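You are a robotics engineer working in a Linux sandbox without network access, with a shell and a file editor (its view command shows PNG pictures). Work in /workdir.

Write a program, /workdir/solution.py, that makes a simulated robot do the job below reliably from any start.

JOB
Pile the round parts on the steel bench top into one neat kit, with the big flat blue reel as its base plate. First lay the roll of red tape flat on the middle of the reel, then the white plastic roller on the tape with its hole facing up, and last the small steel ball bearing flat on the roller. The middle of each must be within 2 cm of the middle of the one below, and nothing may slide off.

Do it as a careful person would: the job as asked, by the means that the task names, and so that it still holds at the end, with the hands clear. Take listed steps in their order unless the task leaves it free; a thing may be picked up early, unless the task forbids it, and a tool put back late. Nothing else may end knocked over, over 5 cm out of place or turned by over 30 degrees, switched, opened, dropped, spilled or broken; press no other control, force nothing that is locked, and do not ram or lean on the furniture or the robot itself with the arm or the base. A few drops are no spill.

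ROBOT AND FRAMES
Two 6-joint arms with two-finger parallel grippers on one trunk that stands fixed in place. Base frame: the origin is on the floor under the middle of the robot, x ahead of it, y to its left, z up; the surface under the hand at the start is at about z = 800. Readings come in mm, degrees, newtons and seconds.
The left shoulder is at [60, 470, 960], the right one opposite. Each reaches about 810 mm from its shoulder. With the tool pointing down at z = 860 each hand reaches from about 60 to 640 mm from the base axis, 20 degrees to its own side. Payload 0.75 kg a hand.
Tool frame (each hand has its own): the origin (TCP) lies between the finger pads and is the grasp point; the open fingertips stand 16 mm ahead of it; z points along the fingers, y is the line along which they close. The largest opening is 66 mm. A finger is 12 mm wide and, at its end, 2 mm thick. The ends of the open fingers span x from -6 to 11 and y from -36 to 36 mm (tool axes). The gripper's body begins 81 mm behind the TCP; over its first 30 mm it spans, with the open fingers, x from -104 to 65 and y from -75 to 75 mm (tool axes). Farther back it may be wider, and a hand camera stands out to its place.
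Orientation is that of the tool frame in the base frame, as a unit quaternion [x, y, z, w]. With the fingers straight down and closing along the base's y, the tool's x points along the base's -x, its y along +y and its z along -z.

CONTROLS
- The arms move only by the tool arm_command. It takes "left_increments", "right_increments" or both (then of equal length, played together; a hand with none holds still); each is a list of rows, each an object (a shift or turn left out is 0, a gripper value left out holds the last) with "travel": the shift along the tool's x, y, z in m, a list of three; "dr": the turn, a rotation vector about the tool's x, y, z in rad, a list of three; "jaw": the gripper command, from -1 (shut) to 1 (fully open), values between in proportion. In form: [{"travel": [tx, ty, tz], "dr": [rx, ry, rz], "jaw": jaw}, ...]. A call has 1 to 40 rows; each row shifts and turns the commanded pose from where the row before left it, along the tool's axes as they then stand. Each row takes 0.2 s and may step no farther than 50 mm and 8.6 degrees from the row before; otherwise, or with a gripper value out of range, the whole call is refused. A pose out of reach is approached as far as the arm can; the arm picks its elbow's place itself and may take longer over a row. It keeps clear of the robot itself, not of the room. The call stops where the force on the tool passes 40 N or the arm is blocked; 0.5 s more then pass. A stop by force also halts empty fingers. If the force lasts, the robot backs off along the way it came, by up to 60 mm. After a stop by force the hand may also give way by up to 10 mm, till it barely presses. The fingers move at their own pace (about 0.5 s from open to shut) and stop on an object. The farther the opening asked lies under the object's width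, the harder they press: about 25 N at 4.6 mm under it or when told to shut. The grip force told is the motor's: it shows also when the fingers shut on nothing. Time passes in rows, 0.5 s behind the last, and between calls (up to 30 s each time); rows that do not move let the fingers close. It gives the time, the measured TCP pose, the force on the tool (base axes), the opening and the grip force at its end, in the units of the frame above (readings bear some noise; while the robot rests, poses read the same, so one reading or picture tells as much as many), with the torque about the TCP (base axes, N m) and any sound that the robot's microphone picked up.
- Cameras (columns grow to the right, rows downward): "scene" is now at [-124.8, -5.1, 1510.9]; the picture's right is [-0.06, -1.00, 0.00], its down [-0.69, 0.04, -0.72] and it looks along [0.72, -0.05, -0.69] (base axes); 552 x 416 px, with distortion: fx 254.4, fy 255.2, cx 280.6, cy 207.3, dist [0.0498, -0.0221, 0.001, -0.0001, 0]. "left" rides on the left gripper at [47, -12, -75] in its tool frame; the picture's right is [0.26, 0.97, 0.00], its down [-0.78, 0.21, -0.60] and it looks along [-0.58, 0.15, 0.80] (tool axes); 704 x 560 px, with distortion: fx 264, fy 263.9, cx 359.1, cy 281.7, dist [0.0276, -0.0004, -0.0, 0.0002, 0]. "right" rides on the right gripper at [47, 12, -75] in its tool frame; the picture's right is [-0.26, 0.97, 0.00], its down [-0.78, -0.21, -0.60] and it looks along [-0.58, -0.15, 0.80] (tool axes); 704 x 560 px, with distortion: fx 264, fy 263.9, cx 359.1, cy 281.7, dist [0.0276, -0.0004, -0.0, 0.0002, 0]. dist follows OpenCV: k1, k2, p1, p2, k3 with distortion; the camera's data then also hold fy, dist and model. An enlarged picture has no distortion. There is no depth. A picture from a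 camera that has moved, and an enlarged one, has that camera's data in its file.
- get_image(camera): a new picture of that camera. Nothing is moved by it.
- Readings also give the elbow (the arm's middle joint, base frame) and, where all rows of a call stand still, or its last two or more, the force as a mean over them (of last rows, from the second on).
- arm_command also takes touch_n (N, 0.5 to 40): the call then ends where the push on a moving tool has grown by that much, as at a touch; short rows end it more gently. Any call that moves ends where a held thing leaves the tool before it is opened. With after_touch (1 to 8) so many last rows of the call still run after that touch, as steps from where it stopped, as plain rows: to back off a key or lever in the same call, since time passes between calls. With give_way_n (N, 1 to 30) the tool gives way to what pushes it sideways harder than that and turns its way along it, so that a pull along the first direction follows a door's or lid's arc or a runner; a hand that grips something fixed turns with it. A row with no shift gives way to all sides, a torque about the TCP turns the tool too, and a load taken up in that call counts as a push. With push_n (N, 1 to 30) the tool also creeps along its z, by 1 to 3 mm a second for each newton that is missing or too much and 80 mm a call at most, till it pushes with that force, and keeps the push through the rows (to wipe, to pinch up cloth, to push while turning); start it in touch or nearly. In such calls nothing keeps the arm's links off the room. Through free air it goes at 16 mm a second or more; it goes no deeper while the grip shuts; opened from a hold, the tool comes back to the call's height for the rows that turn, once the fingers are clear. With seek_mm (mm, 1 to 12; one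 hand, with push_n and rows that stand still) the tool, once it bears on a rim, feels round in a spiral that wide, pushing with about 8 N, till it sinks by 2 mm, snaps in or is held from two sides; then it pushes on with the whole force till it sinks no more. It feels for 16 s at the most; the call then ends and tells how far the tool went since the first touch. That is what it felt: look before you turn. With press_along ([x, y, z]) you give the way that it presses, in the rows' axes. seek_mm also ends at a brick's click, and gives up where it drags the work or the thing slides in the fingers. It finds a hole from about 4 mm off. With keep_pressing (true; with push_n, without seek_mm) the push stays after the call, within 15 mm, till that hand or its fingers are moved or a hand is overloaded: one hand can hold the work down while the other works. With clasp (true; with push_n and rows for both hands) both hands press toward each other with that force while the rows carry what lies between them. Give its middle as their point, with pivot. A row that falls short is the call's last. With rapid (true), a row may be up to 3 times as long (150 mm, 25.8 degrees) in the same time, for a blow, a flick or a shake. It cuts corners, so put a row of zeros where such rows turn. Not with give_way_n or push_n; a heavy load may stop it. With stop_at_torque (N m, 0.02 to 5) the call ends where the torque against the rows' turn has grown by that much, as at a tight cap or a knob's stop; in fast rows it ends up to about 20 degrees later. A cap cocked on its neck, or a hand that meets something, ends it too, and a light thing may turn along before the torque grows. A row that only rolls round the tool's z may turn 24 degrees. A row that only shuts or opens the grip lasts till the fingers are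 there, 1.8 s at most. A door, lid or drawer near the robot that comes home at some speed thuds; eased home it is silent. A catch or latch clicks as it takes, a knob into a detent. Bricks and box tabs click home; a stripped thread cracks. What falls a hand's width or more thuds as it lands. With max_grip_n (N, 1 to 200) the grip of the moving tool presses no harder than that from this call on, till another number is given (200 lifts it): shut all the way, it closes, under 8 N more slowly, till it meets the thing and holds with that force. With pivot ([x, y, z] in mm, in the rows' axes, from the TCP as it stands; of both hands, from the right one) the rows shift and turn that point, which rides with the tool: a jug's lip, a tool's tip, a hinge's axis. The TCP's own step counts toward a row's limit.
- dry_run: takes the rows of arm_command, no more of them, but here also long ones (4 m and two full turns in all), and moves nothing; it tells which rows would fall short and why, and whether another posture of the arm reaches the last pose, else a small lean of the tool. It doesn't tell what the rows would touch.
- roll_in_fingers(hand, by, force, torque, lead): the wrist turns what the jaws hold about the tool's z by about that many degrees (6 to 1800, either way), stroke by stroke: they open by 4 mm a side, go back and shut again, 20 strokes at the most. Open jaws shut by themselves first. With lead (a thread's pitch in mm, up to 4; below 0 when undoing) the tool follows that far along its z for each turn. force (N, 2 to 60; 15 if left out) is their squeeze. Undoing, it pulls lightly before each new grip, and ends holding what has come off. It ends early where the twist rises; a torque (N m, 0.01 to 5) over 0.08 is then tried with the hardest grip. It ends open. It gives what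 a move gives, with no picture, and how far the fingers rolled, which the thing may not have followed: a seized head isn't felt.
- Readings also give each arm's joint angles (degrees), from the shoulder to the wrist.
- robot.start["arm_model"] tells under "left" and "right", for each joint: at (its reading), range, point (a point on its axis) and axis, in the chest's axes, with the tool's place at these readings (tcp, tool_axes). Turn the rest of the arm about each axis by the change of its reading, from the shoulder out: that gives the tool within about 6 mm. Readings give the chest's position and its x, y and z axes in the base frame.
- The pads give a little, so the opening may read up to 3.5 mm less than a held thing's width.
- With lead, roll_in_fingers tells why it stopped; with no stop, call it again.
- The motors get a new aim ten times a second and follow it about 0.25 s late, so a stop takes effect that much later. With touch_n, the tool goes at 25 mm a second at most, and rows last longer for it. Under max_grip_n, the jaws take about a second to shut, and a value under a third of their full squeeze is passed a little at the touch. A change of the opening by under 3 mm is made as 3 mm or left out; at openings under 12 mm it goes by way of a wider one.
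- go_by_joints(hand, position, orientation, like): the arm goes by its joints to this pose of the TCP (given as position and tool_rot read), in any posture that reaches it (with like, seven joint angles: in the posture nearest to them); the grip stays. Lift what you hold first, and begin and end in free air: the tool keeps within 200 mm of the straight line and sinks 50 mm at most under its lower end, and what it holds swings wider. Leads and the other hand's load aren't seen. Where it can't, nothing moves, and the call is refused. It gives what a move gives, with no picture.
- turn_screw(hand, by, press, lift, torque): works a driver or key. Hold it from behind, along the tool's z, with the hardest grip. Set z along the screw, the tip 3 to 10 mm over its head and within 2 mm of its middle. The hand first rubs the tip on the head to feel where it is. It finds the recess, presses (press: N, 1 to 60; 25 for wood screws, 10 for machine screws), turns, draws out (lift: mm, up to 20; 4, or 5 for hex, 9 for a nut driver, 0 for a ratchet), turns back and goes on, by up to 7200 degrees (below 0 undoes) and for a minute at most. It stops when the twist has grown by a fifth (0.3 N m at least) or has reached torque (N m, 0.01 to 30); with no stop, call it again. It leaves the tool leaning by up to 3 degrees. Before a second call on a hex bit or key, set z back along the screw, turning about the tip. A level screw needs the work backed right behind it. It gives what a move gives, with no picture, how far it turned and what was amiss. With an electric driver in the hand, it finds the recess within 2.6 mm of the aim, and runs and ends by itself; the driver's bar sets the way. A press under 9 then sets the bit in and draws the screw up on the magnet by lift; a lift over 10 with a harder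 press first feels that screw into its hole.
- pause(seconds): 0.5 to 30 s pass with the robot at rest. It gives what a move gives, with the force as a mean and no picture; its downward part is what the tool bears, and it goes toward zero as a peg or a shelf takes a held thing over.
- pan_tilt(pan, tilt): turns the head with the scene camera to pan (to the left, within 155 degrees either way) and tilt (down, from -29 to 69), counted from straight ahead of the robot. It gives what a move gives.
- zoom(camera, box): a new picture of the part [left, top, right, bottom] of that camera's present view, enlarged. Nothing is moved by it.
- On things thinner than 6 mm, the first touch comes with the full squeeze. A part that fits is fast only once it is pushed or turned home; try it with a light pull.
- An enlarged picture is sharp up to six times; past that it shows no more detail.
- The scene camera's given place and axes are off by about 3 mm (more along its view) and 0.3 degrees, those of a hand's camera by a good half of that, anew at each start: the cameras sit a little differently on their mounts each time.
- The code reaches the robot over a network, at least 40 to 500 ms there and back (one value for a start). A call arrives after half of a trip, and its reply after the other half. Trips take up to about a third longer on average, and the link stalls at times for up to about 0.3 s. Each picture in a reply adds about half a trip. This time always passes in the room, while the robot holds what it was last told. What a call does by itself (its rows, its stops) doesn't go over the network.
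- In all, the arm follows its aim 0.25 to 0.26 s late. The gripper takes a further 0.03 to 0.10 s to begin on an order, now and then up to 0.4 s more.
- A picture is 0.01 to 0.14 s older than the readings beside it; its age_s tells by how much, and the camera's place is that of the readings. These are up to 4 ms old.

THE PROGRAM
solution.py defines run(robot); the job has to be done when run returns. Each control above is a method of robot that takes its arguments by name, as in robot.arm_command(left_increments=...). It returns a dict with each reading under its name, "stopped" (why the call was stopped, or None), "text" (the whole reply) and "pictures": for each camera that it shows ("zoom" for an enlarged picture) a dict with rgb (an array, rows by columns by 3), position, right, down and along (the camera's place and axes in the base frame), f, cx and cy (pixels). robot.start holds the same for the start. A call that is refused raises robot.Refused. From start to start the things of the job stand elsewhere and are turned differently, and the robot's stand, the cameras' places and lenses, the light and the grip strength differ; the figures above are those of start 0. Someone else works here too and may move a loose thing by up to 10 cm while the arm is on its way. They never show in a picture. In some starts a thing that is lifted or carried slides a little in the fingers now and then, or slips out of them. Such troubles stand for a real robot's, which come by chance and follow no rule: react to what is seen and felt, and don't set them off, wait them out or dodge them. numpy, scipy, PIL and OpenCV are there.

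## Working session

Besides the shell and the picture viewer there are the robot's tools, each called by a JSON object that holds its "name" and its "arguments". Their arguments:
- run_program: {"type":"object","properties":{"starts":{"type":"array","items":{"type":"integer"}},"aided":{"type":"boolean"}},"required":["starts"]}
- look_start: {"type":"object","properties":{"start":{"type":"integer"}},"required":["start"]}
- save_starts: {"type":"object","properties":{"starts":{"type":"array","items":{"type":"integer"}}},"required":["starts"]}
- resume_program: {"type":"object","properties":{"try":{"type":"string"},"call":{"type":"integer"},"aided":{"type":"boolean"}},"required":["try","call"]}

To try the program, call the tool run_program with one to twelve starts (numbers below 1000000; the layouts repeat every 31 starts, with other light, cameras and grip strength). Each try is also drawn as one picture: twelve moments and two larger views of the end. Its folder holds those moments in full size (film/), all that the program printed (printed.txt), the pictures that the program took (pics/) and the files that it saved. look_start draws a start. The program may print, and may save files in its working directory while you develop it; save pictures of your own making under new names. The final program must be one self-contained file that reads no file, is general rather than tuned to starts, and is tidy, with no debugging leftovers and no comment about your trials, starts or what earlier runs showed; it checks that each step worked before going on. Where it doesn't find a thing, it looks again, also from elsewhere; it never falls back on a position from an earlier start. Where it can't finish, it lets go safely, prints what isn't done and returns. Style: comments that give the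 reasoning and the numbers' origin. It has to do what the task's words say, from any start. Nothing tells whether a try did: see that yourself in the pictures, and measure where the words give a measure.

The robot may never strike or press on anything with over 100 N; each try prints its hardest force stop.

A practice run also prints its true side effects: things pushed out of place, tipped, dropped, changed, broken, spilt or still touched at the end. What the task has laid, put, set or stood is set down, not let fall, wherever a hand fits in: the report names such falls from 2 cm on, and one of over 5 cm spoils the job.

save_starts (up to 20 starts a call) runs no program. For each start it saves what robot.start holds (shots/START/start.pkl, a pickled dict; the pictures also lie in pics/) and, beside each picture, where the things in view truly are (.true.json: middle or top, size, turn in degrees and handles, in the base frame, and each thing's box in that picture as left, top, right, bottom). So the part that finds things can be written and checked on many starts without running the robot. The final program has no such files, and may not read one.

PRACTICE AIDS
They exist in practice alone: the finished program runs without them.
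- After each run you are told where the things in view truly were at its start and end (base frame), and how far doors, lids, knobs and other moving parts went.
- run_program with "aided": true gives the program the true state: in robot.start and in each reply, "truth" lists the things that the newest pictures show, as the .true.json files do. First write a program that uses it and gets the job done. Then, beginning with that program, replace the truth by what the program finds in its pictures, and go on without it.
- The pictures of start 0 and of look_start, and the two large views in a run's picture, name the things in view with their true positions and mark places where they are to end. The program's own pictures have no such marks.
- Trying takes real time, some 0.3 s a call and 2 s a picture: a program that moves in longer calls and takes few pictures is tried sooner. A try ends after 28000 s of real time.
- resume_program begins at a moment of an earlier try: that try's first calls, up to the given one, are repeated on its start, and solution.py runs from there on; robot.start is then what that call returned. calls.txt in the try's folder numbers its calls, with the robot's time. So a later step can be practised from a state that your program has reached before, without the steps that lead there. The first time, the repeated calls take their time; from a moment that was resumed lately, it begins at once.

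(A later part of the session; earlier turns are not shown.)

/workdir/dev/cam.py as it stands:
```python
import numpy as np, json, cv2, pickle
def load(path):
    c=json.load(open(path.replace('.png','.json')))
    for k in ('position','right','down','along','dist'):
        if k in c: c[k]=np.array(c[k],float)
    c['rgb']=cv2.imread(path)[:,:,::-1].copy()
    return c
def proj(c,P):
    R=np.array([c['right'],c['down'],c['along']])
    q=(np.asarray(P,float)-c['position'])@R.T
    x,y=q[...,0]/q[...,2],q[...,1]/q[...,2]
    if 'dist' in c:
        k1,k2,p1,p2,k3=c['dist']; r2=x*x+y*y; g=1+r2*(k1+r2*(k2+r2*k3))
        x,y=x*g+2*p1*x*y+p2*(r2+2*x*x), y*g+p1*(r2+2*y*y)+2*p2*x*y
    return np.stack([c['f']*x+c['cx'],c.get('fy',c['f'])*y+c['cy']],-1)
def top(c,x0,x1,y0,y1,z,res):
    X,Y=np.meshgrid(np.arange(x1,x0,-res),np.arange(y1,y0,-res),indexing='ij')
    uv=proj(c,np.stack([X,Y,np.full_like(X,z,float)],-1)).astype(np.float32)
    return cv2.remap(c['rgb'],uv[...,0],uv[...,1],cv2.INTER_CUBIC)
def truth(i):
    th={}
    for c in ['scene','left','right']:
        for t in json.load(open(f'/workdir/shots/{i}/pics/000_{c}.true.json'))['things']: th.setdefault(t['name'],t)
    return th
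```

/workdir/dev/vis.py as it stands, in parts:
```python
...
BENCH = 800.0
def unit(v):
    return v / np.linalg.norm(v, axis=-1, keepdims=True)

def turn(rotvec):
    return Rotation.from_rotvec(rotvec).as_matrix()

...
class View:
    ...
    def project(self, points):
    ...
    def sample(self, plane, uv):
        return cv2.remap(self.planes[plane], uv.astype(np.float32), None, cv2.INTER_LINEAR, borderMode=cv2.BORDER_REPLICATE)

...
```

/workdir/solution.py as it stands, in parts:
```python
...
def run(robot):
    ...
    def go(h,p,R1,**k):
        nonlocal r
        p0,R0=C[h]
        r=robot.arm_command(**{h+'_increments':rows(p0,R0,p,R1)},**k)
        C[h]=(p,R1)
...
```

```bash
cd /workdir; head -92 runs/005_start3/printed.txt | sed 's/ None//; s/  */ /g'
```

```text
high cmd [-60. 0. 150.] read [-60.5 2.5 156.5] ang [ 0.1 -0.6 -0. ] F [2.2 0.3 7.5] q [ 19.7 5. 105.8 -0.1 38.7 0.4]
 vis [-64. 0.4 158.8] lean [-0.7 0.5] sup [10. 10. 7.2]
hover cmd [-25. -0. 55.] read [-28.9 0.7 57.5] ang [0.1 0.3 0.1] F [-14.9 0.6 1.3] q [ 19.4 19.3 106.1 0.1 24.9 -0.1]
 vis [-32.4 -0.5 59.5] lean [-0.5 0.4] sup [10. 10. 10.]
ax1 cmd [-25. 3.1 55. ] read [-26.8 2.2 56.7] ang [ 0.1 -0. -0.1] F [-15.4 -0.5 1.8] q [ 19.5 19.6 105.8 0.4 24.7 -0.4]
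ax1 cmd [-24.9 6.3 55. ] read [-26.8 5.1 56.6] ang [ 0.3 -0. -0.3] F [-14.7 -0.6 2.6] q [ 19.9 19.6 105.8 0.3 24.7 -0.1]
ax1 cmd [-24.8 9.4 55. ] read [-26.7 8.5 56.8] ang [ 0.2 0.1 -0.3] F [-10.4 -1.2 1.9] q [ 20.2 19.6 105.8 0.5 24.7 -0.3]
ax1 cmd [-24.7 12.6 55. ] read [-26.7 11.5 56.6] ang [ 0.4 0. -0.2] F [-10.7 -1.3 2.6] q [ 20.5 19.6 105.8 0.7 24.7 -0.5]
 vis [-30.4 10.4 58.4] lean [-0.4 0.5] sup [10. 10. 10.]
ax1 cmd [-24.8 9.4 55. ] read [-26.7 11.8 56.6] ang [0.3 0. 0.3] F [-10.2 1.3 1.9] q [ 20.5 19.6 105.8 1.1 24.7 -1. ]
ax1 cmd [-24.9 6.3 55. ] read [-26.6 8.5 56.9] ang [0.2 0.1 0.3] F [-13. 1.7 0.8] q [ 20.2 19.6 105.7 0.4 24.8 -0.4]
ax1 cmd [-25. 3.1 55. ] read [-26.9 5.2 56.8] ang [0.2 0.1 0.4] F [-13.1 0.8 0.8] q [ 19.8 19.6 105.7 1. 24.8 -1.1]
ax1 cmd [-25. -0. 55.] read [-26.8 1.9 56.9] ang [0.5 0.2 0.4] F [-10.2 0.6 0.5] q [ 19.4 19.6 105.7 1.2 24.8 -1.3]
ax1 cmd [-25. -3.1 55. ] read [-27.2 -1.1 56.8] ang [0.2 0.2 0.3] F [-13.4 0.9 0.5] q [ 19.2 19.6 105.7 0.5 25. -0.5]
ax1 cmd [-24.9 -6.3 55. ] read [-26.8 -4.4 57. ] ang [0.3 0.2 0.5] F [-14.8 1.5 -0.1] q [ 18.7 19.6 105.6 1.2 25. -1.2]
 vis [-30.3 -5.7 58.7] lean [-0.5 0.4] sup [10. 10. 10.]
ax1 cmd [-25. -3.1 55. ] read [-26.9 -4. 57. ] ang [ 0.4 0.2 -0.2] F [-9.8 -1.6 2.4] q [ 18.8 19.6 105.6 0.9 25. -0.7]
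ax1 cmd [-25. -0. 55.] read [-25.6 -1.3 57.6] ang [ 0.4 -0.2 -0.4] F [-5.7 -0.3 4. ] q [ 19.1 19.6 105.6 0.6 24.5 -0.3]
 vis [-29.4 -2.4 59.2] lean [-0.5 0.5] sup [10. 10. 10.]
ax0 cmd [-22. -0. 55.] read [-24. -1. 57.4] ang [ 0.4 -0.5 -0.3] F [-16.6 0.1 0. ] q [ 19.1 19.8 105.5 0.8 24.3 -0.6]
ax0 cmd [-19. -0. 55.] read [-21. -1.2 57.7] ang [ 0.4 -0.5 -0.3] F [-16.1 -1.1 0.4] q [ 19.1 20.2 104.7 0.8 24.6 -0.6]
ax0 cmd [-16. -0. 55.] read [-17.7 -0.6 58. ] ang [ 0.4 -0.4 -0.2] F [-16.8 -1.2 -0.4] q [ 19.2 20.7 103.8 0.7 25. -0.5]
ax0 cmd [-13. -0. 55.] read [-15. -0.4 58.1] ang [ 0.4 -0.4 -0.2] F [-17.7 -1.2 -0.8] q [ 19.2 21.2 103.1 0.7 25.3 -0.5]
 vis [-18.3 -1.3 59.6] lean [-0.5 0.4] sup [10. 10. 8.6]
ax0 cmd [-16. -0. 55.] read [-14.7 -0.3 57.9] ang [ 0.4 -0.4 -0.2] F [ 1.2 -0.7 3.3] q [ 19.2 21.2 103.1 0.7 25.3 -0.5]
ax0 cmd [-19. -0. 55.] read [-17.2 -0.4 55.2] ang [ 0.3 -0.2 -0.2] F [ 9.6 -0.5 3.3] q [ 19.2 21.2 103.6 0.7 25.1 -0.5]
ax0 cmd [-22. -0. 55.] read [-20.7 -0.4 51.4] ang [ 0.4 0.3 -0.1] F [12.6 -0.9 0.3] q [ 19.2 21.2 104.3 0.7 24.8 -0.5]
ax0 cmd [-25. -0. 55.] read [-24. -0.4 47.5] ang [ 0.3 0.6 -0.2] F [14.9 -0.2 -1.2] q [ 19.2 21.2 105. 0.7 24.4 -0.5]
ax0 cmd [-28. -0. 55.] read [-28.2 -0.5 43.2] ang [ 0.3 1.1 -0.1] F [17.9 -0.4 -2.8] q [ 19.2 21.2 105.9 0.7 24.1 -0.5]
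ax0 cmd [-31. -0. 55.] read [-32.3 -0.4 43.5] ang [ 0.3 1.2 -0.1] F [17.9 -0.4 -5.1] q [ 19.2 20.6 106.9 0.7 23.8 -0.5]
 vis [-35.8 -1.6 45.3] lean [-0.5 0.5] sup [10. 10. 10.]
ax0 cmd [-28. -0. 55.] read [-32.4 -0.5 43.5] ang [ 0.3 1.2 -0.1] F [-1.1 1.3 -6.6] q [ 19.2 20.6 106.9 0.7 23.8 -0.5]
ax0 cmd [-25. -0. 55.] read [-29.1 -0.9 46.9] ang [ 0.3 0.9 -0.3] F [-8.9 -0.9 -5.5] q [ 19.2 20.6 106.2 0.3 24.2 -0.1]
 vis [-32.7 -1.9 48.6] lean [-0.5 0.5] sup [10. 10. 10.]
ax2 cmd [-25. -0. 58.] read [-29.2 -0.8 47.5] ang [ 0.1 1.2 -0.2] F [-7.4 -2. -6.5] q [ 19.3 20.6 105.9 0. 24.7 0.1]
ax2 cmd [-25. -0. 61.] read [-29.7 -0.8 48. ] ang [ 0. 1.6 -0.2] F [-5.5 -0.7 -8.7] q [ 19.3 20.6 105.6 0. 25.4 0.1]
ax2 cmd [-25. -0. 64.] read [-28.9 -0.6 49.4] ang [ 0.1 1.7 -0.3] F [-3.3 -1.7 -8.4] q [ 19.3 20.6 105.3 0. 25.8 0.2]
ax2 cmd [-25. -0. 67.] read [-29.1 -0.4 49.8] ang [ 0.1 1.9 -0.2] F [ -1.8 -1.7 -10.9] q [ 19.3 20.6 105.1 0. 26.3 0.2]
 vis [-32.4 -1.5 51.6] lean [-0.4 0.4] sup [10. 10. 10.]
ax2 cmd [-25. -0. 64.] read [-29.1 -0.4 49.9] ang [ 0.1 1.9 -0.2] F [ 4.4 0.8 -7.3] q [ 19.3 20.5 105.1 0. 26.3 0.2]
ax2 cmd [-25. -0. 61.] read [-27.8 -0.3 50.5] ang [ 0. 1.5 -0.2] F [ 3.9 0.2 -3.3] q [ 19.3 20.6 105.1 0. 25.8 0.2]
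ax2 cmd [-25. -0. 58.] read [-26.5 -0.4 51.2] ang [ 0.1 1.1 -0.2] F [ 5.3 -1.8 -2.1] q [ 19.3 20.6 105.1 0. 25.5 0.2]
ax2 cmd [-25. -0. 55.] read [-24.9 -0.5 52.2] ang [ 0.1 0.5 -0.3] F [10.2 -0.8 -0.5] q [ 19.3 20.6 105.1 0. 24.9 0.2]
ax2 cmd [-25. -0. 52.] read [-23.8 -0.4 52.2] ang [ 0. 0.1 -0.3] F [ 9.2 -0.1 3. ] q [ 19.3 20.6 105.2 0. 24.4 0.2]
ax2 cmd [-25. -0. 49.] read [-22.9 -0.2 52.4] ang [ 0.1 -0.2 -0.3] F [ 7.4 -0.3 4.1] q [ 19.3 20.6 105.3 0. 23.9 0.2]
 vis [-26.2 -1.3 54. ] lean [-0.5 0.5] sup [10. 10. 10.]
ax2 cmd [-25. -0. 52.] read [-23.2 -0.2 52.2] ang [ 0.1 -0.1 -0.3] F [-0.2 0.2 -0.8] q [ 19.3 20.6 105.4 0. 24. 0.2]
ax2 cmd [-25. -0. 55.] read [-24.8 -0.4 51.5] ang [ 0.1 0.2 -0.1] F [-1.9 1.3 -2.5] q [ 19.3 20.6 105.4 0. 24.4 0.1]
 vis [-28.1 -1.6 53.2] lean [-0.5 0.5] sup [10. 10. 10.]
tilt20 cmd [-25. -0. 55.] read [-27. 0.3 57. ] ang [ 0.3 -0.4 -0.1] F [-17.3 0.3 -0.2] q [19.3 22.9 97.1 0.3 39.7 -0.2]
 vis [-30.1 -0.9 59.8] lean [-0.4 0.3] sup [10. 10. 8.1]
tilt40 cmd [-25. -0. 55.] read [-26.3 -0.5 43.7] ang [ 0.1 1.9 -0.3] F [17.2 -1.4 -5.7] q [ 19.4 19.7 112.8 -1.1 9.4 1.3]
 vis [-30. -1.4 44.8] lean [-0.5 0.7] sup [10. 10. 10.]
tilt30 cmd [-25. -0. 55.] read [-27.3 1. 55.1] ang [ 0.1 -0.2 -0. ] F [-14.4 0.1 -0.6] q [ 19.4 19.7 106.2 0.5 23.9 -0.5]
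 vis [-30.6 0.1 56.6] lean [-0.5 0.5] sup [10. 10. 10.]
high cmd [-60. 0. 150.] read [-59.8 -1.5 139.4] ang [-0.1 1.2 0.2] F [16.8 -0.3 -0.2] q [ 37.6 5.9 104.6 -0.2 40.9 0.6]
 vis [-64. 3.2 134.1] lean [-0.9 -0.4] sup [10. 10. 5.3]
hover cmd [-25. 0. 55.] read [-27.5 -1. 60.3] ang [-0.4 -0.1 0.1] F [-8.9 -1.1 3.4] q [ 37.3 17.4 105.3 0.7 27.2 -0.3]
 vis [-29.4 4.7 55.6] lean [-0.8 -0.3] sup [10. 7. 9.4]
ax1 cmd [-25. 3.1 55. ] read [-27.5 1.8 58.9] ang [-0.4 -0.1 -0.2] F [-10.1 -0.6 2.8] q [ 36.9 17.6 105.3 1.1 27.1 -1. ]
ax1 cmd [-24.9 6.3 55. ] read [-27.4 4.3 58.9] ang [-0.2 -0.1 -0.3] F [-10.1 -0.2 3.1] q [ 36.7 17.6 105.3 0.6 27.1 -0.5]
ax1 cmd [-24.8 9.4 55. ] read [-25.8 8.1 59.9] ang [-0.5 -0.5 0. ] F [-0.9 -0.1 4. ] q [ 36.2 17.6 105.3 1. 26.6 -0.8]
ax1 cmd [-24.7 12.6 55. ] read [-26. 11.7 60. ] ang [-0.5 -0.5 -0.3] F [-7.1 -0.9 1.5] q [ 35.8 17.6 105.4 1.3 26.6 -1.3]
 vis [-27.6 17.3 55.2] lean [-0.8 -0.4] sup [10. 6. 9.9]
ax1 cmd [-24.8 9.4 55. ] read [-25.8 10.7 59.8] ang [-0.5 -0.5 0.3] F [-4.6 0.6 2.9] q [ 35.9 17.6 105.3 1.3 26.6 -1.1]
ax1 cmd [-24.9 6.3 55. ] read [-25.8 7.5 59.9] ang [-0.6 -0.5 0.2] F [-7.3 0.3 -0.1] q [ 36.2 17.6 105.3 1.5 26.6 -1.2]
ax1 cmd [-25. 3.1 55. ] read [-25.9 4.5 59.7] ang [-0.6 -0.5 0.4] F [-6.6 1. 1.8] q [ 36.6 17.6 105.3 1.3 26.6 -0.9]
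ax1 cmd [-25. 0. 55.] read [-26.7 0.4 59.6] ang [-0.4 -0.2 0.2] F [-6.8 1.2 4.1] q [ 37.1 17.6 105.2 0.6 27. -0.4]
ax1 cmd [-25. -3.1 55. ] read [-26.2 -2.4 59.5] ang [-0.3 -0.3 0.3] F [-5. 0.9 2.3] q [ 37.5 17.7 105.2 0.3 26.9 -0.1]
ax1 cmd [-24.9 -6.3 55. ] read [-26. -6. 59.] ang [-0.2 -0.2 0.2] F [-14.5 0.1 0.4] q [ 37.9 17.8 105.1 0.4 26.9 -0.1]
 vis [-27.7 -0.2 53.9] lean [-0.8 -0.2] sup [10. 7.8 9.2]
ax1 cmd [-25. -3.1 55. ] read [-25.6 -4.7 59.2] ang [-0.4 -0.2 -0.4] F [-15.4 -1. 0.4] q [ 37.7 17.8 105.1 0.9 27. -0.9]
ax1 cmd [-25. 0. 55.] read [-25.4 -2.5 59.7] ang [-0.1 -0.3 -0.3] F [-2.2 -0.3 4.2] q [ 37.5 17.8 105. 0.4 26.9 -0.5]
 vis [-27.3 3.2 54.9] lean [-0.8 -0.2] sup [10. 6. 9.3]
ax0 cmd [-22. 0. 55.] read [-24.1 -1.7 59.4] ang [-0.1 -0.4 -0.3] F [-14.1 -0. 1.1] q [ 37.4 18. 104.8 0.4 26.8 -0.6]
ax0 cmd [-19. 0. 55.] read [-20.7 -1. 59.3] ang [-0.1 -0.7 -0.3] F [-15.2 -0.2 0.5] q [ 37.3 18.4 104.1 0.4 26.9 -0.6]
ax0 cmd [-16. 0. 55.] read [-17.5 -1. 59.5] ang [-0.1 -0.7 -0.3] F [-14.8 0.7 0.6] q [ 37.3 19. 103.3 0.4 27.2 -0.6]
ax0 cmd [-13. 0. 55.] read [-14.6 -0.8 59.6] ang [-0.1 -0.7 -0.3] F [-15.8 0.1 -0.3] q [ 37.3 19.4 102.5 0.5 27.5 -0.6]
 vis [-16.3 5.1 55.1] lean [-0.8 -0.3] sup [10. 6.2 9.9]
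ax0 cmd [-16. 0. 55.] read [-14.7 -0.7 59.5] ang [-0.1 -0.6 -0.1] F [4.1 0.1 2.2] q [ 37.3 19.4 102.5 0.4 27.5 -0.5]
ax0 cmd [-19. 0. 55.] read [-18.4 -0.8 55.5] ang [-0. 0.1 -0.2] F [ 9.7 -0.2 2.2] q [ 37.3 19.4 103.2 0.4 27.5 -0.5]
ax0 cmd [-22. 0. 55.] read [-22.7 -0.9 50.5] ang [-0.1 0.6 -0.1] F [12.7 -1.1 -0.9] q [ 37.3 19.4 104.1 0.3 27.1 -0.4]
ax0 cmd [-25. 0. 55.] read [-25.6 -0.9 47. ] ang [-0.1 1.1 -0.2] F [15.6 -0.4 -2.9] q [ 37.3 19.4 104.7 0.3 27. -0.4]
ax0 cmd [-28. 0. 55.] read [-29.4 -1. 43.2] ang [-0.1 1.5 -0.2] F [16.8 -0.6 -4.8] q [ 37.3 19.4 105.5 0.4 26.6 -0.5]
ax0 cmd [-31. 0. 55.] read [-32.2 -0.9 42.7] ang [-0.1 1.4 -0.2] F [17.2 -0.7 -4.3] q [ 37.3 19. 106.3 0.4 26.2 -0.4]
 vis [-33.5 5.2 37.2] lean [-0.7 -0.4] sup [10. 8.5 9.7]
ax0 cmd [-28. 0. 55.] read [-32.3 -0.8 42.7] ang [-0.1 1.4 -0.2] F [ 1. -0.8 -6.2] q [ 37.3 18.9 106.3 0.4 26.2 -0.5]
ax0 cmd [-25. 0. 55.] read [-29.1 -0.7 46. ] ang [-0. 0.9 -0.2] F [-4.9 0.7 -6.8] q [ 37.3 18.9 105.8 0.4 26.2 -0.5]
 vis [-30.5 5.4 40.7] lean [-0.7 -0.3] sup [10. 7.8 9.3]
ax2 cmd [-25. 0. 58.] read [-29.6 -0.7 46.2] ang [-0.1 1.2 -0.2] F [-3.2 -0.6 -8. ] q [ 37.3 18.9 105.6 0.4 26.8 -0.5]
ax2 cmd [-25. 0. 61.] read [-30.8 -1.1 45.8] ang [-0.1 1.6 -0.2] F [ -0.2 1.1 -10.6] q [ 37.3 18.9 105.5 0.4 27.2 -0.5]
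ax2 cmd [-25. 0. 64.] read [-30.2 -0.9 47.6] ang [-0.1 1.7 -0.2] F [ 0. 0.8 -10.4] q [ 37.3 18.8 105.3 0.3 27.7 -0.4]
```

```bash
cd /workdir; cat > /tmp/t.py <<'EOF'
import sys; sys.path.insert(0,'/workdir/dev')
from cam import *
o=[]
for f,h,g in [('shots/3/pics/000_right.png','right',33),('shots/3/pics/000_left.png','left',33),('shots/8/pics/000_right.png','right',33)]:
    c=load('/workdir/'+f); sg=1 if h=='right' else -1
    s=pickle.load(open('/workdir/'+f.split('/pics')[0]+'/start.pkl','rb'))
    from scipy.spatial.transform import Rotation
    R=Rotation.from_quat(s[h+'_tool_rot']).as_matrix(); p=np.array(s[h+'_position'])
    print(h,(c['position']-p)@R, c['right']@R,c['down']@R,c['along']@R)
    row=[]
    for y in (-g,g):
        Z,X=np.meshgrid(np.arange(-70,30,.125),np.arange(-35,30,.125))
        uv=proj(c,p+np.stack([X,np.full_like(X,y),Z],-1)@R.T).astype(np.float32)
        im=cv2.remap((255*(c['rgb']/255.)**.5).astype(np.uint8),uv[...,0],uv[...,1],cv2.INTER_CUBIC)
        for x in range(-30,30,10):
            for z in range(-60,30,10): cv2.circle(im,((z+70)*8,(x+35)*8),5 if x==z==0 else 2,(0,255,0),-1)
        row.append(im)
    o.append(np.hstack(row))
cv2.imwrite('/tmp/a.png',np.vstack(o)[:,:,::-1])
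EOF
python3 /tmp/t.py
```

```text
right [ 46.54320353  12.50543718 -74.14070573] [-0.25493158  0.96692526 -0.00198446] [-0.77607019 -0.20594385 -0.59606178] [-0.5768515  -0.1503588   0.80290038]
left [ 47.42983096 -13.43215797 -76.1543713 ] [ 2.58170331e-01  9.66048600e-01 -6.94146005e-04] [-0.77542319  0.20680599 -0.59643394] [-0.5762055   0.15451223  0.80263584]
right [ 46.49643069  12.65267698 -74.40767231] [-2.54933437e-01  9.66925078e-01  2.59191020e-04] [-0.77584476 -0.20436643 -0.59691028] [-0.57713255 -0.15237559  0.8022374 ]
```

View /tmp/a.png

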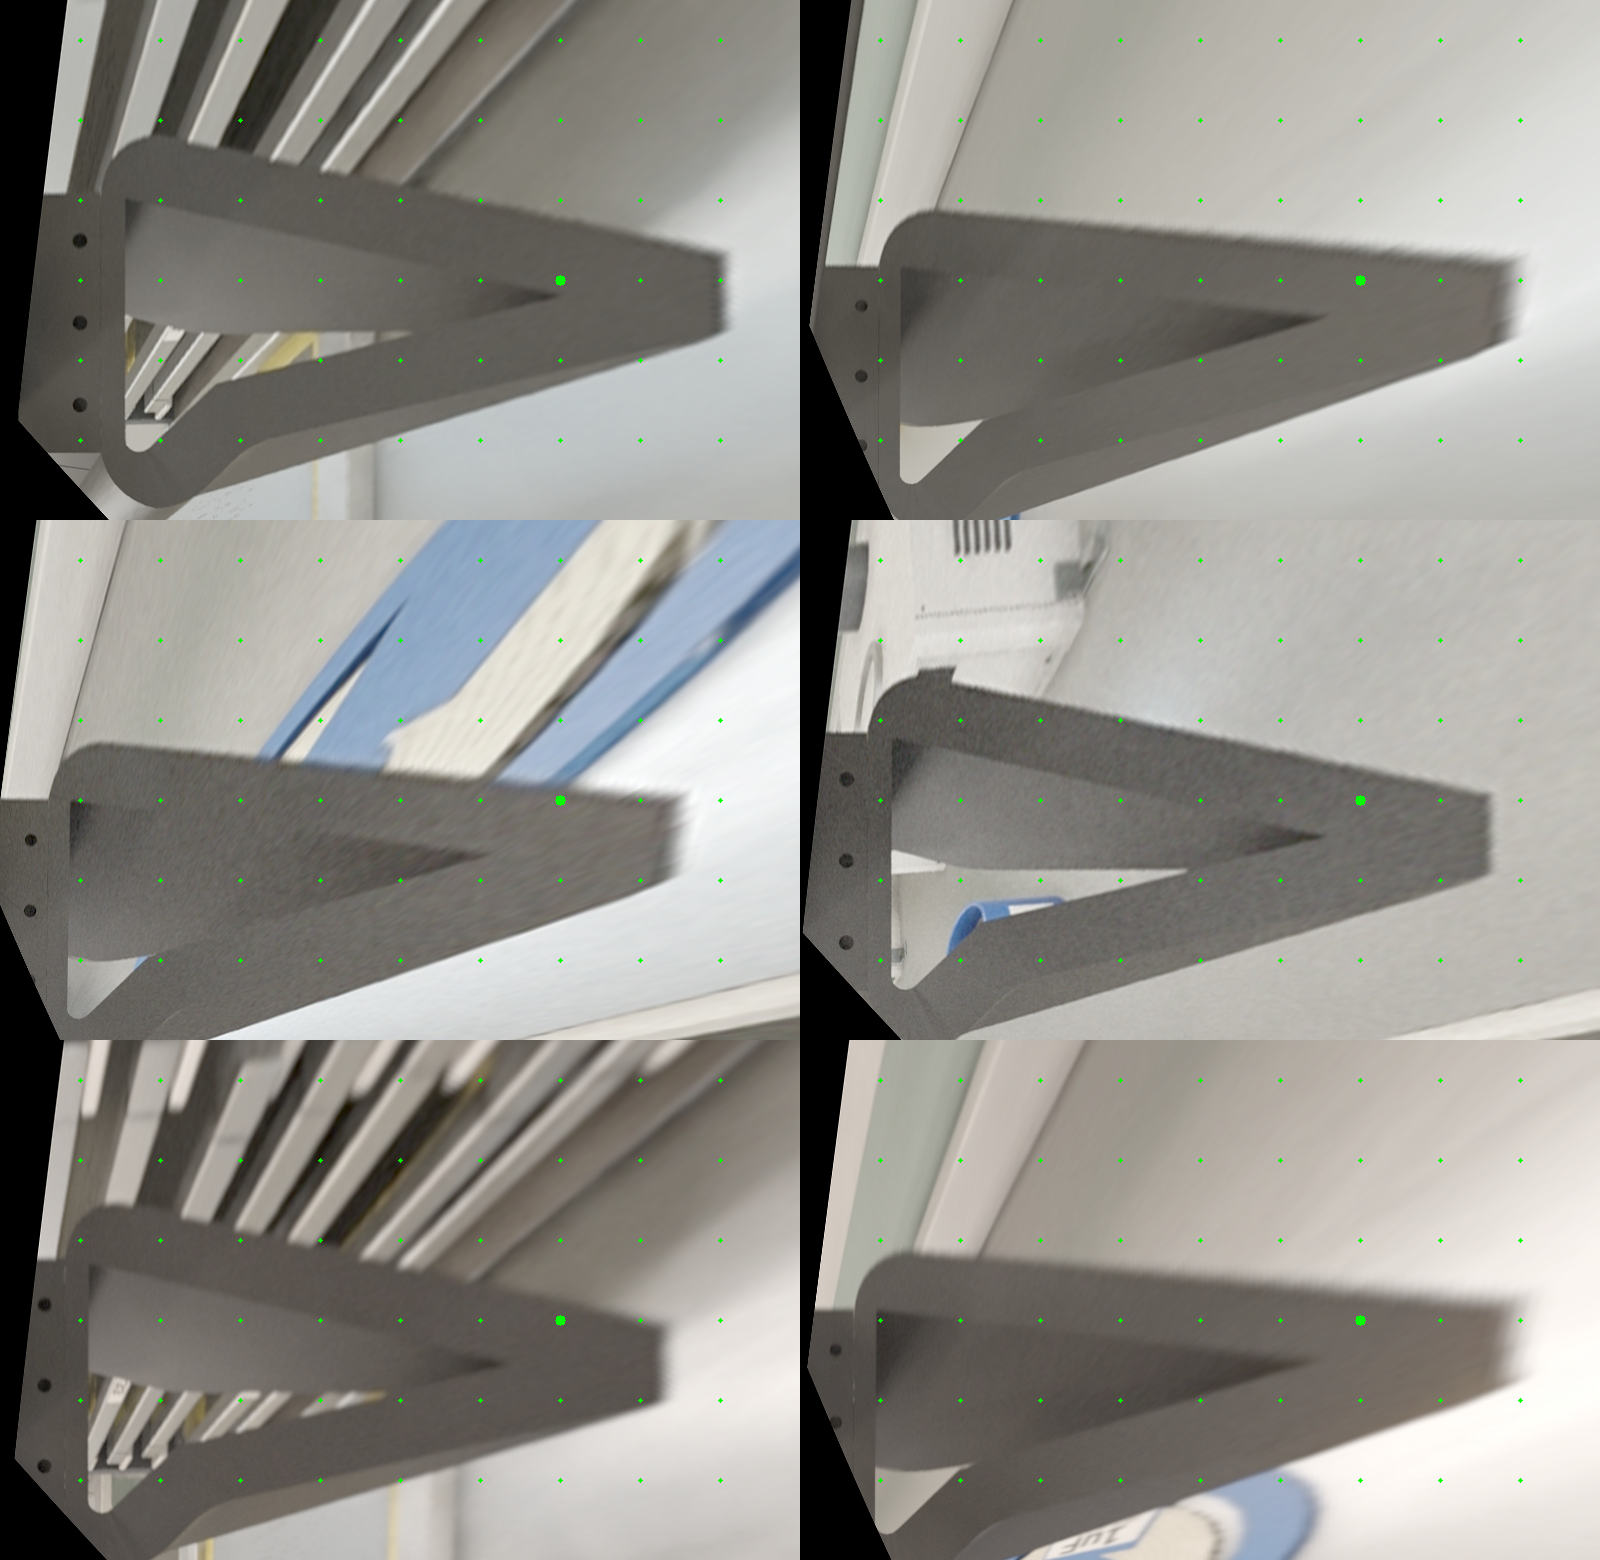

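```bash
cd /workdir; cat > /tmp/t.py <<'EOF'
import sys,pickle; sys.path.insert(0,'/workdir/dev')
from vis import *
np.set_printoptions(precision=2,suppress=True,linewidth=200)
# lines: y (for right hand), (x0,z0),(x1,z1), outward normal (x,z)
L=[(-33,(-2,14),(-8,-15),(-1,0)),(-33,(0,16),(6.5,16),(0,1)),(-36,(9,14),(17,-15),(1,0)),
   (33,(-1,12),(-4,-15),(-1,0)),(33,(1,17),(7,17),(0,1)),(36,(9,12),(17,-15),(1,0))]
L=[[y,np.array(a,float),np.array(b,float),np.array(n,float)] for y,a,b,n in L]
V=[]
for i in range(31):
    s=pickle.load(open(f'/workdir/shots/{i}/start.pkl','rb'))
    for h in ('right','left'):
        v=View(s['pictures'][h]); R=Rotation.from_quat(s[h+'_tool_rot']).as_matrix(); p=np.array(s[h+'_position'])
        v.origin=(v.origin-p)@R; v.axes=v.axes@R; v.planes={'light':v.planes['light']}; v.rgb=None
        V.append([v,1 if h=='right' else -1,np.zeros(3),i,h])
t=np.linspace(0,1,8)
def pts(sg):
    P=[];T=[];N=[]
    for y,a,b,n in L:
        xz=a+t[:,None]*(b-a); P.append(np.c_[xz[:,0],np.full(8,y*sg),xz[:,1]]); T.append(np.tile([b[0]-a[0],0,b[1]-a[1]],(8,1))); N.append(np.tile([n[0],0,n[1]],(8,1)))
    return np.vstack(P),unit(np.vstack(T)),np.vstack(N)
for it,half in enumerate((9,7,5,4,3,3,2,2,2,2,2,2)):
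    RES=[]
    for e in V:
        v,sg,d=e[:3]; P,T,N=pts(sg); P=P+d
        uv=v.project(P); n=unit(v.project(P+.1*T)-uv)[:,::-1]*[1,-1]; g=np.sum(n*(v.project(P+.1*N)-uv),1)/.1; n*=np.sign(g)[:,None]; g=abs(g)
        st=np.arange(-half-1,half+1.1,.25); pr=v.sample('light',uv[:,None]+st[None,:,None]*n[:,None]); sl=pr[:,8:]-pr[:,:-8]; k=sl.argmax(1); off=st[4:-4][k]; w0=(sl.max(1)>12)*1.
        J=np.stack([np.sum((v.project(P+.1*m)-uv)*n,1)/.1 for m in np.eye(3)],1); x=np.zeros(3)
        for wd in (half,half/2,max(half/4,.6)):
            w=w0/(1+((off-J@x)/wd)**2)**2; x=np.linalg.solve((J.T*w)@J+np.eye(3)*.1,J.T@(w*off)-.1*d)
        e[2]=d+x; RES.append(np.where(w0>0,(off-J@x)/g,np.nan)); e[5:]=[np.mean((abs(off-J@x)<.8)&(w0>0))]
    m=np.nanmedian(RES,0).reshape(6,8)
    D=np.array([e[2]*[1,e[1],1] for e in V if e[5]>.7]); mean=D.mean(0) if len(D)>20 else np.zeros(3)
    for l,r in zip(L,m):
        c=np.polyfit(t,r,1); l[1]+=l[3]*c[1]+mean[[0,2]]; l[2]+=l[3]*(c[0]+c[1])+mean[[0,2]]
    for e in V: e[2][[0,2]]-=mean[[0,2]]
print(m); print(len(D),mean,D.std(0))
for l in L: print(l)
G=np.array([e[0].origin*[1,e[1],1] for e in V if e[5]>.7]); print('given sd',G.std(0),G.mean(0),'true sd',(G-D).std(0))
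print(np.array([e[5] for e in V]))
print(np.c_[G,D][:12])
EOF
python3 /tmp/t.py
```

```text
[[-0.01  0.01 -0.01 -0.    0.   -0.   -0.02  0.01]
 [ 0.01  0.    0.    0.    0.    0.    0.    0.01]
 [ 0.   -0.    0.    0.    0.    0.   -0.   -0.  ]
 [ 0.01  0.01  0.01  0.01  0.01  0.01  0.    0.02]
 [ 0.02 -0.04  0.02  0.03  0.04  0.03  0.01 -0.01]
 [-0.01  0.    0.    0.   -0.   -0.   -0.   -0.02]]
61 [ 0.    0.69 -0.  ] [1.55 1.08 1.89]
[-33, array([-1.96, 14.51]), array([ -8.11, -14.49]), array([-1.,  0.])]
[-33, array([ 0.11, 16.31]), array([ 6.61, 16.3 ]), array([0., 1.])]
[-36, array([ 8.5 , 14.51]), array([ 17.31, -14.49]), array([1., 0.])]
[33, array([-2.3 , 12.51]), array([ -4.73, -14.49]), array([-1.,  0.])]
[33, array([ 1.11, 16.94]), array([ 7.11, 16.71]), array([0., 1.])]
[36, array([ 9.21, 12.51]), array([ 18.46, -14.49]), array([1., 0.])]
given sd [0.5  0.41 0.96] [ 47.03  13.05 -75.38] true sd [1.45 0.92 1.83]
[1.   0.92 1.   0.98 0.9  1.   1.   0.83 0.98 0.98 1.   0.94 1.   0.98 0.92 0.52 0.94 0.92 0.92 0.96 0.96 0.9  0.96 1.   0.98 1.   0.94 1.   0.96 1.   1.   1.   0.98 0.96 1.   0.92 0.88 0.92 0.83
 1.   0.98 1.   0.98 0.98 0.96 0.92 0.94 1.   0.92 0.94 1.   0.98 0.94 0.98 1.   0.85 0.77 0.9  0.94 0.96 0.96 0.98]
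[[ 46.56  12.66 -74.65  -1.13   0.09   1.6 ]
 [ 47.51  13.24 -76.16   3.53   0.22  -1.91]
 [ 46.4   12.8  -74.74   0.13  -0.66  -1.11]
 [ 47.38  13.37 -76.25  -0.2    1.43   2.37]
 [ 46.55  12.65 -74.6   -2.06   0.64  -0.52]
 [ 47.64  13.62 -76.72  -0.24   1.86  -1.27]
 [ 46.54  12.51 -74.14  -1.51   0.32   3.66]
 [ 47.43  13.43 -76.15   0.9    0.22  -0.49]
 [ 46.45  12.84 -74.61  -0.12  -0.63   1.56]
 [ 47.41  13.13 -76.31  -0.76   1.75  -2.2 ]
 [ 46.37  12.69 -74.38  -0.23   0.11   0.51]
 [ 47.58  13.52 -76.52  -1.46   0.93   0.51]]
```

```bash
cd /workdir; cat > dev/arm.py <<'EOF'

UPPER_ARM, FOREARM, HAND = 306.0, 300.0, 200.0
POINTING_DOWN = np.diag([-1.0, 1.0, -1.0])

class Trouble(Exception):
    pass

def swing(azimuth, pitch=0.0):
    return turn([0, 0, azimuth]) @ turn([0, -pitch, 0])

class Arm:
    def __init__(self, robot, side):
        self.robot, self.side = robot, side
        self.shoulder = np.array([60.0, 470.0 if side == 'left' else -470.0, 960.0])
        self.note(robot.start)
        self.aim = self.position, self.rotation
        self.lead = np.radians([[-0.15, 0.15], [-0.7, 0.7], [-0.25, 0.25], [-0.25, 0.25]])

    def note(self, reply):
        self.position = np.array(reply[self.side + '_position'], float)
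        self.rotation = Rotation.from_quat(reply[self.side + '_tool_rot']).as_matrix()
        self.width = reply[self.side + '_grip_width']
        self.reply = reply

    def azimuth(self, point):
        return np.arctan2(point[1] - self.shoulder[1], point[0] - self.shoulder[0])

    def attitude(self, point, tilt, yaw=0.0):
        return swing(self.azimuth(point) + np.radians(yaw), np.radians(tilt)) @ POINTING_DOWN

    def joints(self, position, rotation):
        azimuth = self.azimuth(position)
        plane = swing(azimuth)
        out, _, up = (position - HAND * rotation[:, 2] - self.shoulder) @ plane
        bend = np.arccos(np.clip((out ** 2 + up ** 2 - UPPER_ARM ** 2 - FOREARM ** 2) / (2 * UPPER_ARM * FOREARM), -1, 1))
        rise = np.arctan2(up, out) + np.arctan2(FOREARM * np.sin(bend), UPPER_ARM + FOREARM * np.cos(bend))
        ahead, _, high = rotation[:, 2] @ plane
        return np.array([azimuth, rise, -bend, np.arctan2(ahead, -high) - np.pi / 2 - rise + bend])

    def led(self, position, rotation, lead):
        def forward(q):
            slopes = np.cumsum(q[1:])
            links = np.array([UPPER_ARM, FOREARM, HAND])
            return swing(q[0]) @ [links @ np.cos(slopes), 0, links @ np.sin(slopes)], swing(q[0], slopes[-1])
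        q = self.joints(position, rotation)
        (p0, r0), (p1, r1) = forward(q), forward(q + lead)
        return position + p1 - p0, r1 @ r0.T @ rotation

    def path(self, start, goal, step):
        (p0, r0), (p1, r1) = start, goal
        a0, a1 = self.azimuth(p0), self.azimuth(p1)
        l0, l1 = (p0 - self.shoulder) @ swing(a0), (p1 - self.shoulder) @ swing(a1)
        spin = Rotation.from_matrix(r0.T @ swing(a0 - a1) @ r1).as_rotvec()
        angle = np.degrees(np.linalg.norm(spin) + abs(a1 - a0))
        n = int(np.ceil(max(np.linalg.norm(p1 - p0) / step, angle / 4.5))) + 1
        poses = []
        for s in 0.5 - 0.5 * np.cos(np.linspace(0, np.pi, n + 1)[1:]):
            a = a0 + s * (a1 - a0)
            poses.append((self.shoulder + swing(a) @ (l0 + s * (l1 - l0)), swing(a - a0) @ r0 @ turn(s * spin)))
        return poses

    def play(self, poses):
        q = self.joints(self.position, self.rotation)
        lead = self.joints(*self.aim) - q
        way = np.zeros(4)
        rows = []
        p, r = self.aim
        for pose in poses:
            dq = self.joints(*pose) - q
            moving = abs(dq) > np.radians(0.04)
            q = np.where(moving, q + dq, q)
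            way = np.where(moving, np.sign(dq), way)
            lead = np.where(moving, np.where(dq > 0, self.lead[:, 1], self.lead[:, 0]), lead)
            p1, r1 = self.led(*pose, lead)
            rows.append({'travel': (r.T @ (p1 - p) / 1000).tolist(), 'dr': Rotation.from_matrix(r.T @ r1).as_rotvec().tolist()})
            p, r = p1, r1
        for i in range(0, len(rows), 40):
            self.note(self.robot.arm_command(**{self.side + '_increments': rows[i:i + 40]}))
            if self.reply['stopped']:
                self.aim = self.position, self.rotation
                return False
        self.aim = p, r
        lead = self.joints(*self.aim) - self.joints(self.position, self.rotation)
        for j in np.nonzero(way)[0]:
            self.lead[j, int(way[j] > 0)] = lead[j]
        return True

    def go(self, position, rotation, step=22.0, within=None):
        for _ in range(5):
            ok = self.play(self.path((self.position, self.rotation), (position, rotation), step))
            self.log(position, rotation)
            if within is None or np.linalg.norm(self.position - position) < within:
                break

    def log(self, p, R):
        F = swing(self.azimuth(p)); r = self.reply
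        print(self.side[0], f"{p.round()} err {(self.position-p)@F} ang {np.degrees(Rotation.from_matrix(self.rotation@R.T).as_rotvec())@F} F {np.array(r[self.side+'_contact_force'])@F} q {np.delete(r[self.side+'_joint angles'],2)[1:5]} lead {(100*np.degrees(self.lead)).astype(int).ravel()} {r['stopped'] or ''} {r['text'][:r['text'].find('t: ')]}")

def survey(robot):
    wide = View(robot.get_image(camera='scene')['pictures']['scene'])
    corners = np.array([[x, y, z] for x, z in ((270, BENCH), (800, BENCH + 60)) for y in (-560, 560)])
    uv = wide.project(corners)
    (left, top), (right, bottom) = uv.min(0), uv.max(0)
    tall = bottom - top
    broad = tall * wide.size[0] / wide.size[1]
    count = int(np.ceil((right - left) / (broad - 6)))
    tiles = [robot.zoom(camera='scene', box=[int(round(e)) for e in (x, top, x + broad, bottom)])['pictures']['zoom'] for x in np.linspace(left, right - broad, count)]
    return tiles
EOF
cat dev/vis.py dev/arm.py > solution.py; cat >> solution.py <<'EOF'
np.set_printoptions(precision=1,suppress=True,linewidth=200)
def run(robot):
    arms=[Arm(robot,s) for s in ('left','right')]
    def park(a):
        p=a.shoulder+[270,np.sign(a.shoulder[1])*40,40]; a.go(p,a.attitude(p,15))
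    for a in arms: park(a)
    robot.pan_tilt(pan=0,tilt=47)
    survey(robot)
    a=arms[1]
    for tilt in (38,44):
        p=np.array([614,-31,930.]); a.go(p,a.attitude(p,tilt),within=1)
        for d in ([0,0,-25],[0,0,-25],[0,0,-3],[0,0,3],[0,4,0],[-10,-10,0],[0,0,30]):
            p=p+d; a.go(p,a.attitude(p,tilt),step=6,within=1)
    park(a)
EOF
```

```text
(no output)
```

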